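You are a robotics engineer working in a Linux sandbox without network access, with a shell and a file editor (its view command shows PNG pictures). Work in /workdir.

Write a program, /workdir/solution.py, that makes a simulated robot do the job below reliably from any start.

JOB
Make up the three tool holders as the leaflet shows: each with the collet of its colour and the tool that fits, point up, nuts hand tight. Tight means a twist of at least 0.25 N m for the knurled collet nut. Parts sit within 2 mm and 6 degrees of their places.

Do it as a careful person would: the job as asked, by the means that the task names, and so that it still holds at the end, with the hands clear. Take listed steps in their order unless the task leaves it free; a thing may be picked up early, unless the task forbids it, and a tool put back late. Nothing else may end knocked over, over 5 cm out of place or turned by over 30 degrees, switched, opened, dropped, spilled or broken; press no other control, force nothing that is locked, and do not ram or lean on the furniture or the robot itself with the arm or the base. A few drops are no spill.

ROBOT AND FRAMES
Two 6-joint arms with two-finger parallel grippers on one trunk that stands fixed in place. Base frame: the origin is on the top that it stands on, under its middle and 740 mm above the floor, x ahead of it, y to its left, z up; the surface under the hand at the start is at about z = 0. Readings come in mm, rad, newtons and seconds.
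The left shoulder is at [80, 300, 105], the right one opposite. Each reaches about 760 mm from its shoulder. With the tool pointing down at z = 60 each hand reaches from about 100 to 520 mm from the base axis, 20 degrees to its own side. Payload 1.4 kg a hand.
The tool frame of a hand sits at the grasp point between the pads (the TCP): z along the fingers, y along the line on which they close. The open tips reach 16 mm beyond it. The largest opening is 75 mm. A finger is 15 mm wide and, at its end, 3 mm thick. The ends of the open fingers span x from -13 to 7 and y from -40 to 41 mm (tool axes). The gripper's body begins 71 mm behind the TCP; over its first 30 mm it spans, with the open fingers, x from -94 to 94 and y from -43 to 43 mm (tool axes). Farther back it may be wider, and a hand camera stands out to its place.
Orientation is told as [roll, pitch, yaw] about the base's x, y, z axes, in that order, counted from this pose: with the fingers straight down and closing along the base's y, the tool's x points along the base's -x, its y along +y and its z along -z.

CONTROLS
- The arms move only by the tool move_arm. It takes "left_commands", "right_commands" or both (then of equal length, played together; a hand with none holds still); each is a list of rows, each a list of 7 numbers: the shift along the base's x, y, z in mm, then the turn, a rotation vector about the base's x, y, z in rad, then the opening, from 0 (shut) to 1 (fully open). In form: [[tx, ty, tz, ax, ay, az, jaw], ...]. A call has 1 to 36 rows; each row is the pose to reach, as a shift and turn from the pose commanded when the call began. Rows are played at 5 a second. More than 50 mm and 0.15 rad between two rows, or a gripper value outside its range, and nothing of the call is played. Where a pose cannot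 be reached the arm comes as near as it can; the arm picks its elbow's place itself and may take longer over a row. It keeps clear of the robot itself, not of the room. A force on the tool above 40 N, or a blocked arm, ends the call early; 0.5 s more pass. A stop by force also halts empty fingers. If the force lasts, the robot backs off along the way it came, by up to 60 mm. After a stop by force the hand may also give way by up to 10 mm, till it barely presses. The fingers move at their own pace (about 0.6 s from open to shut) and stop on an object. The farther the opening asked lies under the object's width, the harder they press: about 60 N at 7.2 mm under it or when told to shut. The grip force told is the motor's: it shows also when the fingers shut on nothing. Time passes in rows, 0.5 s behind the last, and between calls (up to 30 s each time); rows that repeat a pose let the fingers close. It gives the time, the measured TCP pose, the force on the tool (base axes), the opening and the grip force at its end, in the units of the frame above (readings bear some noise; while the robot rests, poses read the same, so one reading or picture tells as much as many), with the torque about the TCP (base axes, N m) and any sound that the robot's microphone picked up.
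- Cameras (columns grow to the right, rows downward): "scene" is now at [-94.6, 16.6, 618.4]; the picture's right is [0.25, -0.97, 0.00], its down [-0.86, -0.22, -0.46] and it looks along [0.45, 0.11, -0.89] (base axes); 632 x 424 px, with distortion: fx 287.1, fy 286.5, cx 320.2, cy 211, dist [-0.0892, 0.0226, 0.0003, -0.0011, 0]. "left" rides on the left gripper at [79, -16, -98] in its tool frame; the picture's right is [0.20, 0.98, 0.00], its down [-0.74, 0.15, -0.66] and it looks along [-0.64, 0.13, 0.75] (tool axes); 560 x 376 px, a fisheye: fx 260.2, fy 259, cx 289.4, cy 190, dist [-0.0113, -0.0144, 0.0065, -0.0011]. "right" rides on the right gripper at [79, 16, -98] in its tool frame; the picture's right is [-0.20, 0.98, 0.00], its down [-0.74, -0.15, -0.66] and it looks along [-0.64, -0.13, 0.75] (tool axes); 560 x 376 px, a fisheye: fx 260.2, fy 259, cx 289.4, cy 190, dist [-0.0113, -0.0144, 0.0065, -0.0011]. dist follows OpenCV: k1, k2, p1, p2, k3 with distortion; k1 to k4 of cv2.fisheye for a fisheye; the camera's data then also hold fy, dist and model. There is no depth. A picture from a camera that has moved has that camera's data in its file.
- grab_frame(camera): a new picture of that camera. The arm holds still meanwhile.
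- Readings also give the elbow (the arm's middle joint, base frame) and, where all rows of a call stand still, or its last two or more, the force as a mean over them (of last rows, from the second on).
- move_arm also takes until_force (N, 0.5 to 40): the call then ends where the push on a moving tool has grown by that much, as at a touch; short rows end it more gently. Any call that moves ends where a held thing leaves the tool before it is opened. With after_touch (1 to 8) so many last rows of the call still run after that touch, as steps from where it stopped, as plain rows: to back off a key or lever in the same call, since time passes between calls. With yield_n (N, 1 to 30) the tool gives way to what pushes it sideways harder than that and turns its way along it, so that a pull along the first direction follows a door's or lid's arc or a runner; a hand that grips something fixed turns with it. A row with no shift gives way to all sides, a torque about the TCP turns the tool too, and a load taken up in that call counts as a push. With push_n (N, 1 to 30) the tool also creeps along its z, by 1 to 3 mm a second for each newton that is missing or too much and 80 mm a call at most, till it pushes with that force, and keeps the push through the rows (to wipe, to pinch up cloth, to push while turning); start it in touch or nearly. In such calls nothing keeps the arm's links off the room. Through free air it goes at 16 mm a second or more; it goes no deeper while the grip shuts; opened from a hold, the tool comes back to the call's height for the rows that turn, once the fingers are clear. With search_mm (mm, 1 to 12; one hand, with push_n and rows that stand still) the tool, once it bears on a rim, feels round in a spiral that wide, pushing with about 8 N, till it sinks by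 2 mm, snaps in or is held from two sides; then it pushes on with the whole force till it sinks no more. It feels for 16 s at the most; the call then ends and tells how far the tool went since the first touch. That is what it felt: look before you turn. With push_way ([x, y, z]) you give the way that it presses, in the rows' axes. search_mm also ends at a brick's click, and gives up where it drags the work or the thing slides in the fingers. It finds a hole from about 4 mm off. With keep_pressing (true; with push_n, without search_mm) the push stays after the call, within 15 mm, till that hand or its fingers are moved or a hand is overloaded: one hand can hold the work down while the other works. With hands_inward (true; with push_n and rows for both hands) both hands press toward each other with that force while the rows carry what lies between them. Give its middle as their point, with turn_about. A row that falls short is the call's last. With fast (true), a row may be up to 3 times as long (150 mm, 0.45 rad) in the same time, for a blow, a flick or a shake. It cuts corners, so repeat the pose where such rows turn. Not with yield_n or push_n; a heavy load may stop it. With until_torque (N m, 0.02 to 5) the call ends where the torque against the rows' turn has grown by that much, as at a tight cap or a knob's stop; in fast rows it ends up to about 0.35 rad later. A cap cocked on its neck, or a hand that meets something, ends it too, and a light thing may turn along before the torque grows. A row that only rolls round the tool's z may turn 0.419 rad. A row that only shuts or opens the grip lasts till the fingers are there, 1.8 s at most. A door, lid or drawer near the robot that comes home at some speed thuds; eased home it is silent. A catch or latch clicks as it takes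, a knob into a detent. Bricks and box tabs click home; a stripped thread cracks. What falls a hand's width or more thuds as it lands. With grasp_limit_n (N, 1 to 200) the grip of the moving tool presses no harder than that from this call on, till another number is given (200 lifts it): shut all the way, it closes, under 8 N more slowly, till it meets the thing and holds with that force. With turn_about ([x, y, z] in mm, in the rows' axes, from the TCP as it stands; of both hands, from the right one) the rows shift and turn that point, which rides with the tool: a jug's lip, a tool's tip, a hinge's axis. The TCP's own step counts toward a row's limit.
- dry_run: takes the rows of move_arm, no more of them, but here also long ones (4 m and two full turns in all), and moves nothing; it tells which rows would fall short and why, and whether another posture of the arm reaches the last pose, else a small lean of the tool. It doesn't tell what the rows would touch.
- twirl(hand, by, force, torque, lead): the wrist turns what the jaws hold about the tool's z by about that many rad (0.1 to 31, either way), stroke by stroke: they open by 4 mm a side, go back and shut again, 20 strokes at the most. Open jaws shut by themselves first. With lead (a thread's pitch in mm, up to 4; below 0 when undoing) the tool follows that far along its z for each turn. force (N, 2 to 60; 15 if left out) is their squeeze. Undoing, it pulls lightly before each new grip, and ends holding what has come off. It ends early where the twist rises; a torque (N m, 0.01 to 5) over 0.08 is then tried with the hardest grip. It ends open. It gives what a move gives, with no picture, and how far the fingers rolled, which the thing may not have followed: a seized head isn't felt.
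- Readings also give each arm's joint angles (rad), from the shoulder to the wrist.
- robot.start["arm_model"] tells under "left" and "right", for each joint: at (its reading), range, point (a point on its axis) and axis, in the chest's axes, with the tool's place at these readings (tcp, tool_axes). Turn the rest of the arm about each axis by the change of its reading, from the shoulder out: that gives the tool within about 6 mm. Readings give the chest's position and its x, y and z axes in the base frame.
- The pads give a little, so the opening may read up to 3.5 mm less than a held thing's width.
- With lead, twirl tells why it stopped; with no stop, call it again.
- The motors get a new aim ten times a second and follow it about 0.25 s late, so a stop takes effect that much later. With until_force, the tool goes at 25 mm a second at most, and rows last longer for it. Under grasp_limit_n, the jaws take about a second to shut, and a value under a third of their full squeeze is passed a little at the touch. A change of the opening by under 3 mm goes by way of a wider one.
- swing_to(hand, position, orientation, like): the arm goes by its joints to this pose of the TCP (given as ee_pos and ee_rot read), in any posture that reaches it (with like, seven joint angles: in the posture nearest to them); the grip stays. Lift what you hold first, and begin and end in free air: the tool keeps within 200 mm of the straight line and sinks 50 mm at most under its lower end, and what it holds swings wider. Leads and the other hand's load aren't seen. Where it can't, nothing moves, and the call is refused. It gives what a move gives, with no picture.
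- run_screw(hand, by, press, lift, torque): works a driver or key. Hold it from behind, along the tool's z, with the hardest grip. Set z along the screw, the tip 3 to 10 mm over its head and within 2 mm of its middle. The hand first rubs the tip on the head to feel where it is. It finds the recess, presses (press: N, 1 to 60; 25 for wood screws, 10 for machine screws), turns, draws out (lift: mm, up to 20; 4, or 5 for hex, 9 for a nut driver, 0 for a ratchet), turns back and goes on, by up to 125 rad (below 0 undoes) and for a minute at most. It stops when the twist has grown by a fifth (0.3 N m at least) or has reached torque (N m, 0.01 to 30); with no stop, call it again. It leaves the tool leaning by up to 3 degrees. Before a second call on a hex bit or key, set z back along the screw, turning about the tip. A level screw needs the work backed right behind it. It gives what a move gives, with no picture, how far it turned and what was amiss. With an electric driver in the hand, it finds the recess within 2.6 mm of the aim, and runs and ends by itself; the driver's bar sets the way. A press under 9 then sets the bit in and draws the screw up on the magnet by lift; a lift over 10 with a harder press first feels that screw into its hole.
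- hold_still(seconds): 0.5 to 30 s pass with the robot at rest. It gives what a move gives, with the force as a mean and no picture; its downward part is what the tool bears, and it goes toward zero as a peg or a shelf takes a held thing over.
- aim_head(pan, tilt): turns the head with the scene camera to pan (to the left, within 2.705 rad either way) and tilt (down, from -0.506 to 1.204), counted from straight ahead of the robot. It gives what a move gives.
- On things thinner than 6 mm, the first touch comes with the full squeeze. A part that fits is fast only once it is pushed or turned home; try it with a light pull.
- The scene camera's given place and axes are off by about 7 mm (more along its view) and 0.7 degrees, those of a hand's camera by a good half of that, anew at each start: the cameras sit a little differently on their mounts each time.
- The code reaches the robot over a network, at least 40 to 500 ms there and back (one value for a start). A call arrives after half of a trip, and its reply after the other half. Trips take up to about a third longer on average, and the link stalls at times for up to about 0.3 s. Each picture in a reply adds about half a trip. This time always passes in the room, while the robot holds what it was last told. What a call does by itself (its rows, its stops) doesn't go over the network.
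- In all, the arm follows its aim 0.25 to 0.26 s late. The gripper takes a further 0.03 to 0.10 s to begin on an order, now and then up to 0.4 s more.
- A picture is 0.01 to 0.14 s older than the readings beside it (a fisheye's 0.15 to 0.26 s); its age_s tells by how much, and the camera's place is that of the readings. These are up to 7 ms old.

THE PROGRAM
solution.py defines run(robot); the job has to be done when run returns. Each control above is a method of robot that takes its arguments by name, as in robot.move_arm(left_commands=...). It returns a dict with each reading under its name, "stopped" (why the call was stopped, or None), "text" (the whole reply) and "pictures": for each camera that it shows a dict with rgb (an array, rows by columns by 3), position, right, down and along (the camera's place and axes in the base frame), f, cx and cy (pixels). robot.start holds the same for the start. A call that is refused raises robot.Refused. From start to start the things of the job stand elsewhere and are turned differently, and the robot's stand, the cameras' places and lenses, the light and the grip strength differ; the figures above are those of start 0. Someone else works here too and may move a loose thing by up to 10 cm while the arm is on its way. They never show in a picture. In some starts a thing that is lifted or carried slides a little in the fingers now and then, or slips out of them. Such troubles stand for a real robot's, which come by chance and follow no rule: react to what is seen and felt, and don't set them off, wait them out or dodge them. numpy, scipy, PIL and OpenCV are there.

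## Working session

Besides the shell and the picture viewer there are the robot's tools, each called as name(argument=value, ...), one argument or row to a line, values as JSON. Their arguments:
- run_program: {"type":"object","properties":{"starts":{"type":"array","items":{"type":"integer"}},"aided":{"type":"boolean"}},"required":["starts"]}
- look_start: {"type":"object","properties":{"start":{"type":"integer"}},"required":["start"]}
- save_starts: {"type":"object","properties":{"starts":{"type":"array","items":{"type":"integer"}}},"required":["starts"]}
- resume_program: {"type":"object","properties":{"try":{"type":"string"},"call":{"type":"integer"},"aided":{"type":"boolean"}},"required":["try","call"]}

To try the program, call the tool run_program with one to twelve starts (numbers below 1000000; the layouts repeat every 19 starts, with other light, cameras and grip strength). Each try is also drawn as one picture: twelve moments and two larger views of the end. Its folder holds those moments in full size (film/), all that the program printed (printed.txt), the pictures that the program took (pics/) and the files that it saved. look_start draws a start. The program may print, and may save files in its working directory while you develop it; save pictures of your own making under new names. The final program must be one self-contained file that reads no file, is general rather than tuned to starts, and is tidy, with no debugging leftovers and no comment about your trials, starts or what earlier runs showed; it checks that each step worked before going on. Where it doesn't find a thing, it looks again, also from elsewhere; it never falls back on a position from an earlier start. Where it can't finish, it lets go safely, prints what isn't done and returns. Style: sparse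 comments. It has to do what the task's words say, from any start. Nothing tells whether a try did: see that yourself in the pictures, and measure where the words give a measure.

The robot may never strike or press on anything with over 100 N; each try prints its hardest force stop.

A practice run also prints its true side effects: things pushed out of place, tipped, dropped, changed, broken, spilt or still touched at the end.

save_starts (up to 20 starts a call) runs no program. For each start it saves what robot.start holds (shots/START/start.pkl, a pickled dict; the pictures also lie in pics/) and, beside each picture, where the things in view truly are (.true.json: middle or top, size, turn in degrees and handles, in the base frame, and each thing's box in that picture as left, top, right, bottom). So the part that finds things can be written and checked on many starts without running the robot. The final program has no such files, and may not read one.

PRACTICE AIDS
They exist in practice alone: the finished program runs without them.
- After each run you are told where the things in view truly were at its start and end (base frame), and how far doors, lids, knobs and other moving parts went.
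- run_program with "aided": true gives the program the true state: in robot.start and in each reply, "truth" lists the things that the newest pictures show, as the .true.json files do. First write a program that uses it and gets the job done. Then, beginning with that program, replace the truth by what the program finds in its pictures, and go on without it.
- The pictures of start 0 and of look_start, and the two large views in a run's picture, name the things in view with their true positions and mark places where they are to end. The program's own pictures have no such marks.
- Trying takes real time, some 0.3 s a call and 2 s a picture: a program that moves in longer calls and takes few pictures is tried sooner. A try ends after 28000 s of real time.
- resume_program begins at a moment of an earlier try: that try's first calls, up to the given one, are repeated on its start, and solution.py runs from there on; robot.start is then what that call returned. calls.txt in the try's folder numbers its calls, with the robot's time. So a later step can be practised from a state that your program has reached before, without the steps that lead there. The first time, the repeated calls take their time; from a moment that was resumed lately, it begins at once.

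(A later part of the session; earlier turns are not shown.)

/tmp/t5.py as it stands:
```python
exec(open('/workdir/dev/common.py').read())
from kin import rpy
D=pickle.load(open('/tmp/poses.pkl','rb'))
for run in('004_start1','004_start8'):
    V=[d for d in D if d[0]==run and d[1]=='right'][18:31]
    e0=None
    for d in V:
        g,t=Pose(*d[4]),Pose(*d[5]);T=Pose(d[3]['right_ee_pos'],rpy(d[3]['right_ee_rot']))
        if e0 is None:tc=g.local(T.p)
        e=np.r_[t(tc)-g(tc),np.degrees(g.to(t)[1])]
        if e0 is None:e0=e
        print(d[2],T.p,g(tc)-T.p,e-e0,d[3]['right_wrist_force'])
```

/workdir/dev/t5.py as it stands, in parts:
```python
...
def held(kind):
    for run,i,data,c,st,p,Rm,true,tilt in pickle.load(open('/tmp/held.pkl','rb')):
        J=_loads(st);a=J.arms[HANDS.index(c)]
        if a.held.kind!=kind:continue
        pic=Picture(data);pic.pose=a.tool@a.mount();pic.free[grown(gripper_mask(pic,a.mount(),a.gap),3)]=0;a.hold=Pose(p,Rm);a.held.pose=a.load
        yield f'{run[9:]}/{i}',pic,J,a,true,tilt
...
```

```bash
cd /workdir && sed -i 's/if a.held.kind!=kind:continue/if not a.held or a.held.kind!=kind:continue/' dev/t5.py && python3 dev/t5.py
```

```text
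0/116 [ 0.8  0.7 -1. ] 1 | 0.0.8 4.1.8 7.3.8 1.0.7 4.3.4 5.0.3 2.0.1 0.0.1 0.0.2 | [0.1 0.3 0.6 0.5] 0.83
0/127 [ 1.4  0.1 -1. ] 4 | 0.0.8 0.4.7 5.0.7 5.0.6 0.0.5 0.0.5 0.0.3 0.0.5 0.1.0 | [-0.2  0.2  0.6  0.4] 0.77
0/137 [ 0.9  0.7 -0.7] 4 | 0.0.8 0.0.7 6.4.7 2.0.6 6.2.4 0.0.3 0.0.1 0.0.2 0.1.0 | [0.2 0.2 0.6 0.4] 0.80
0/147 [ 0.7  0.8 -1. ] 4 | 0.0.8 0.0.7 5.0.7 5.0.6 0.2.5 0.1.4 0.0.3 0.0.2 0.0.0 | [-0.2  0.3  0.6  0.4] 0.78
0/157 [ 0.8  0.4 -1.9] 4 | 0.0.8 0.0.7 7.0.7 6.0.6 0.3.5 0.0.5 0.0.2 0.0.1 0.1.0 | [-0.3  0.3  0.6  0.4] 0.80
0/159 [1.1 0.3 0.1] 2 | 1.0.7 0.0.7 0.4.6 0.0.5 0.0.4 0.0.4 0.0.0 0.2.0 0.1.0 | [0.2 0.1 0.5 0.4] 0.75
0/166 [ 1.1  0.5 -0.3] 4 | 0.0.8 0.0.7 6.0.6 3.0.6 0.0.4 0.0.4 0.0.2 0.0.0 0.1.0 | [-0.5  0.4  0.7  0.3] 0.78
0/176 [1.  1.1 1.9] 4 | 0.0.8 4.1.7 5.3.7 2.0.6 6.1.5 0.1.4 0.0.3 0.0.3 0.2.0 | [0.1 0.2 0.7 0.4] 0.80
0/182 [ 1.   0.5 -0.7] 5 | 0.0.7 3.1.6 6.3.6 0.0.5 0.0.3 0.1.3 0.0.0 0.0.0 0.1.0 | [0.  0.3 0.6 0.4] 0.77
0/190 [ 1.2  0.1 -2.1] 4 | 0.0.8 0.0.7 6.0.7 5.0.5 0.3.4 0.0.4 0.0.3 0.1.0 0.1.0 | [-0.3  0.3  0.6  0.4] 0.79
0/192 [ 0.8  0.7 -0.8] 2 | 0.0.8 1.0.7 0.4.6 0.0.5 0.1.4 0.0.3 0.0.0 0.0.0 0.2.0 | [0.2 0.1 0.6 0.4] 0.77
0/197 [ 0.9 -0.2 -2.2] 4 | 0.0.8 1.2.7 7.0.7 4.0.6 0.2.4 0.0.3 0.0.3 0.0.0 0.2.0 | [-0.2  0.3  0.6  0.4] 0.79
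0/1482 [-1.  -0.3  0.9] 2 | 0.2.6 6.1.7 6.4.7 5.1.7 4.4.5 5.1.5 2.0.4 4.1.2 7.0.2 | [0.3 0.5 0.4 0.3] 0.51
0/1488 [-0.4 -0.6  0.1] 1 | 0.4.6 7.2.7 7.3.7 3.1.7 0.3.7 0.1.7 0.0.6 0.1.0 0.0.0 | [0.4 0.6 0.4 0.2] 0.55
0/1490 [-0.3  0.2  0.5] 0 | 0.2.0 0.0.0 0.2.0 0.0.0 0.2.0 0.0.0 0.0.0 0.1.0 0.0.0 | [-0.2  0.1  0.4  0.2] 0.40
13/117 [-0.7 -1.2  1.3] 0 | 0.3.8 4.0.8 7.0.8 0.0.8 6.2.6 3.0.1 3.0.0 4.0.0 0.0.0 | [ 0.  -0.6  0.6  0.3] 0.90
13/124 [-0.9 -1.3  1. ] 2 | 0.0.8 0.0.8 7.3.8 5.0.7 0.0.5 0.0.4 0.0.4 0.2.3 0.0.0 | [-0.3 -0.5  0.6  0.3] 0.90
13/127 [-0.6 -1.9  1.4] 2 | 0.0.8 0.0.8 7.4.8 6.0.6 2.3.5 0.0.4 0.0.3 0.1.4 0.0.0 | [-0.3 -0.4  0.6  0.4] 0.93
13/129 [-0.9 -1.4  1.3] 0 | 0.0.8 0.0.7 5.3.6 0.0.6 0.1.5 0.0.5 0.0.4 0.0.0 0.0.0 | [-0.3 -0.4  0.6  0.3] 0.85
13/135 [-1.5 -1.3  1.1] 2 | 0.0.8 0.0.8 4.5.8 5.0.8 0.0.5 0.0.4 0.0.2 0.1.1 0.0.0 | [-0.5  0.2  0.6  0.5] 0.89
13/138 [-1.5 -1.8  1.6] 2 | 0.0.8 0.0.9 4.5.8 5.1.8 0.1.5 0.0.4 0.0.2 0.2.3 0.0.0 | [-0.4 -0.3  0.6  0.4] 0.88
13/143 [-1.2 -1.6  1.2] 2 | 0.0.8 0.0.9 4.5.8 2.0.8 4.1.5 0.0.4 0.0.1 0.1.1 0.0.0 | [-0.4 -0.1  0.6  0.5] 0.91
13/146 [-1.2 -1.7  1.7] 2 | 0.0.8 0.0.8 4.5.8 5.1.8 0.1.5 0.0.4 0.0.3 0.2.0 0.0.0 | [-0.4 -0.4  0.6  0.4] 0.90
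13/148 [-1.5 -1.1  1.4] 0 | 0.0.8 0.0.8 3.5.7 0.1.6 0.0.6 0.0.4 0.0.3 0.1.0 0.0.0 | [-0.4 -0.1  0.6  0.4] 0.86
13/152 [-0.7 -1.5  1.2] 2 | 0.0.8 0.0.8 7.5.8 6.0.7 0.0.5 0.0.4 0.0.4 0.0.3 0.0.0 | [-0.4 -0.4  0.6  0.4] 0.94
13/156 [-0.9 -1.6  1.2] 2 | 0.0.8 0.4.8 7.5.8 5.0.7 5.1.6 0.3.4 0.0.4 0.0.4 0.0.0 | [-0.4 -0.3  0.6  0.3] 0.93
13/161 [-0.8 -1.1  2.4] 1 | 0.0.8 0.4.8 8.5.8 5.0.8 5.0.5 0.2.4 0.0.3 0.1.4 0.0.0 | [-0.4 -0.1  0.5  0.4] 0.94
13/221 [-0.9 -0.7  1.2] 1 | 0.3.8 5.0.8 7.6.8 1.2.8 4.0.6 5.0.3 4.0.1 0.0.1 0.0.1 | [-0.  -0.3  0.9  0.1] 0.91
13/226 [-0.4 -0.4  0.7] 3 | 0.0.8 0.3.8 4.4.8 7.1.7 0.0.6 0.0.4 0.1.4 0.0.4 0.0.0 | [-0.6  0.8  0.9  0.3] 0.86
13/228 [-0.4 -0.4  0.6] 1 | 0.0.8 0.2.7 3.4.5 0.1.4 0.0.3 0.0.2 0.0.0 0.0.0 0.0.0 | [-0.1  0.2  0.8  0.1] 0.81
13/231 [ 0.2 -0.6  0.9] 3 | 0.3.8 0.1.8 5.5.7 7.0.7 0.0.5 0.0.4 0.1.3 0.0.3 0.0.0 | [-0.4  0.7  0.9  0. ] 0.88
13/239 [-0.6 -0.1  0.9] 6 | 0.2.8 0.0.8 5.5.7 3.1.7 2.0.4 6.0.3 1.0.3 0.0.2 0.0.1 | [-0.1  0.3  0.9 -0.1] 0.88
13/242 [-0.  -0.2  1. ] 6 | 0.2.9 0.0.8 5.5.7 2.0.6 4.0.5 5.0.3 0.1.3 0.0.2 0.0.0 | [-0.1  0.2  0.8 -0. ] 0.89
13/248 [-0.4 -0.7  0.5] 6 | 0.4.8 2.0.8 7.5.8 4.1.8 2.0.7 0.0.5 0.1.3 0.0.0 0.0.3 | [-0.1  0.2  0.8 -0. ] 0.91
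13/250 [-0.6 -0.1  0.7] 2 | 0.1.7 4.0.8 7.6.8 0.1.7 0.0.8 0.0.7 0.1.0 0.0.0 0.0.0 | [-0.1  0.2  0.8 -0.1] 0.91
13/258 [ 0.2 -0.8  0.5] 4 | 0.3.8 0.0.8 0.6.8 4.0.7 2.0.7 2.0.4 0.0.2 0.0.2 0.0.3 | [-0.1  0.   0.8 -0.1] 0.87
13/266 [-0.7 -0.5  0.2] 4 | 0.3.8 0.2.8 0.6.8 6.0.7 7.0.7 0.0.7 0.1.5 0.0.4 0.0.0 | [-0.1  0.   0.8 -0.1] 0.85
13/268 [-0.1 -0.1  0.7] 2 | 0.3.8 2.2.7 7.6.7 0.1.7 0.0.7 0.0.7 0.0.0 0.0.0 0.0.0 | [-0.1  0.1  0.8 -0.1] 0.90
13/273 [-0.7 -0.7  0.8] 4 | 0.3.8 0.2.8 5.5.7 3.0.6 2.0.5 6.0.3 2.0.2 0.0.2 0.0.0 | [-0.1  0.3  0.8 -0. ] 0.89
8/199 [-0.3 -0.1 12.7] 2 | 0.0.9 0.0.8 1.0.8 1.0.7 0.0.6 7.0.6 8.0.6 6.6.7 0.4.5 | [-0.2  0.2  1.   0.9] 0.76
8/212 [-0.6  0.2 12.5] 4 | 0.0.9 0.0.9 0.0.9 0.0.9 0.0.8 7.0.8 8.0.8 0.0.6 0.4.6 | [0.  0.1 0.9 0.8] 0.74
8/222 [-0.   0.4 12.5] 3 | 0.0.9 0.0.9 0.0.9 0.0.9 0.0.8 5.0.8 0.6.8 0.1.8 0.4.7 | [0.  0.1 0.9 0.7] 0.76
8/230 [ 0.1  0.3 12.2] 4 | 0.0.9 0.0.9 0.0.9 0.0.9 0.0.8 7.0.7 8.0.7 0.0.5 0.4.4 | [0.  0.1 1.  0.6] 0.76
8/236 [ 0.1 -0.3 11.8] 3 | 0.0.9 0.0.9 0.0.9 0.0.9 0.0.8 6.0.8 7.0.8 0.0.6 0.4.6 | [0.  0.1 0.9 0.7] 0.75
8/238 [ 1.4 -2.7 12.2] 1 | 0.0.8 0.0.8 0.0.8 0.0.7 0.0.8 0.0.8 0.7.8 0.0.8 0.3.8 | [0.  0.4 0.9 0.6] 0.73
8/249 [ 1.4 -3.1 12.4] 3 | 0.0.7 0.0.7 0.0.7 0.0.7 0.0.8 0.0.8 0.6.8 0.0.7 0.3.7 | [0.  0.4 0.8 0.7] 0.69
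8/259 [ 1.5 -2.8 12.5] 3 | 0.0.7 0.0.7 0.0.7 0.0.8 0.0.8 0.0.8 0.7.8 0.0.8 0.4.7 | [0.  0.4 0.9 0.7] 0.70
8/263 [ 1.5 -2.6 11.8] 3 | 0.0.7 0.0.7 0.0.7 0.0.8 0.0.8 0.0.8 7.0.9 5.0.8 0.4.8 | [0.  0.4 0.9 0.7] 0.71
8/268 [ 1.9 -2.7 13.2] 3 | 0.0.7 0.0.7 0.0.7 0.0.8 0.0.8 0.0.8 7.2.8 7.1.8 0.3.7 | [0.  0.4 0.8 0.7] 0.71
8/270 [ 1.5 -2.7 11.9] 1 | 0.0.7 0.0.7 0.0.7 0.0.8 0.0.8 0.0.8 0.6.7 0.0.6 0.3.0 | [0.  0.4 0.8 0.7] 0.71
8/277 [ 1.4 -2.4 12.8] 3 | 0.0.7 0.0.7 0.0.7 0.0.7 0.0.8 0.0.8 8.3.9 8.1.8 0.4.6 | [0.  0.4 0.9 0.7] 0.70
8/307 [-2.7 -0.2  4.2] 1 | 2.1.8 6.2.8 7.0.8 4.0.8 1.0.4 1.1.3 4.0.2 6.0.1 0.1.2 | [ 0.2  0.4 -0.4 -0.8] 0.67
8/314 [-3.4 -0.4  3.6] 1 | 0.2.8 6.1.8 6.0.7 6.2.4 0.0.3 0.2.1 0.0.0 0.0.0 0.0.0 | [ 0.2  0.3 -0.4 -0.9] 0.66
8/316 [-2.3 -0.6  4.4] 4 | 0.0.8 1.2.8 6.0.9 6.4.8 0.0.8 0.2.8 0.0.7 0.0.0 0.0.0 | [-0.2  0.9 -0.3 -1. ] 0.72
8/324 [-2.4  0.   3.7] 1 | 0.0.8 5.1.8 6.0.8 5.2.4 0.0.4 0.1.3 0.0.0 0.0.0 0.1.0 | [ 0.1  0.8 -0.4 -1. ] 0.68
8/328 [-2.1 -0.3  3.7] 1 | 0.0.8 4.1.8 6.0.7 5.2.5 0.0.4 0.1.3 0.0.1 0.0.0 0.1.0 | [-0.   0.8 -0.5 -0.9] 0.67
8/330 [-2.2  0.2  4.2] 3 | 0.1.8 3.0.8 5.1.7 3.1.7 0.0.5 0.2.4 0.0.2 0.0.0 0.0.0 | [-0.3  0.7 -0.5 -0.9] 0.65
8/341 [-2.8 -0.1  3.6] 1 | 0.0.8 2.2.8 6.0.8 4.1.8 0.0.7 0.1.6 0.0.4 0.0.4 0.1.0 | [-0.1  0.8 -0.4 -1. ] 0.69
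8/345 [-2.1 -0.5  3.7] 1 | 0.0.8 4.1.8 5.0.8 1.2.7 0.0.6 0.2.6 0.0.5 0.0.3 0.0.0 | [-0.   0.8 -0.4 -1. ] 0.67
8/347 [-1.7  0.5  4.1] 2 | 0.1.6 0.3.6 5.2.6 5.1.6 0.0.5 0.1.5 0.0.5 0.0.0 0.0.0 | [-0.9  1.3 -0.5 -1.1] 0.63
8/353 [-2.4  0.6  4.2] 2 | 0.0.6 0.2.6 1.0.6 4.2.6 0.0.6 0.1.7 0.0.8 0.0.6 0.1.0 | [-0.2  1.1 -0.5 -1. ] 0.56
8/363 [-1.6  0.4  4.2] 2 | 0.0.6 0.3.6 5.0.6 4.2.7 0.0.7 0.1.7 0.0.7 0.0.6 0.0.0 | [-0.4  1.5 -0.5 -1. ] 0.61
8/366 [-2.   0.6  4.3] 1 | 0.0.6 0.2.6 4.0.7 4.1.7 0.0.7 0.1.7 0.0.7 0.0.6 0.0.0 | [-0.5  1.5 -0.4 -1.1] 0.61
9/235 [-2.7 -0.5  1.6] 0 | 0.2.5 7.0.8 6.6.7 6.0.7 2.1.4 2.0.2 0.0.1 0.0.1 0.0.0 | [ 0.  -0.2  0.1 -0.2] 0.58
9/242 [-2.2 -0.5  1.3] 0 | 0.4.6 7.2.8 7.6.7 7.0.4 0.1.4 0.0.3 0.0.3 0.0.0 0.0.0 | [ 0.  -0.3  0.2 -0.3] 0.57
9/245 [-2.5 -0.8  1.5] 2 | 0.5.5 6.1.5 4.5.5 4.0.4 0.1.4 0.0.4 0.0.3 0.0.0 0.0.0 | [ 0.   0.9  0.3 -0.1] 0.56
9/253 [-2.2 -0.8  1.8] 3 | 0.4.6 8.0.5 7.5.4 7.0.4 0.1.3 0.0.4 0.0.1 0.0.0 0.0.0 | [-0.   1.1  0.2 -0.1] 0.59
9/255 [-2.6 -0.   1.4] 3 | 0.3.0 0.1.0 0.4.0 0.0.0 0.1.0 0.0.0 0.0.0 0.0.0 0.0.0 | [ 0.2  0.1  0.1 -0. ] 0.55
```

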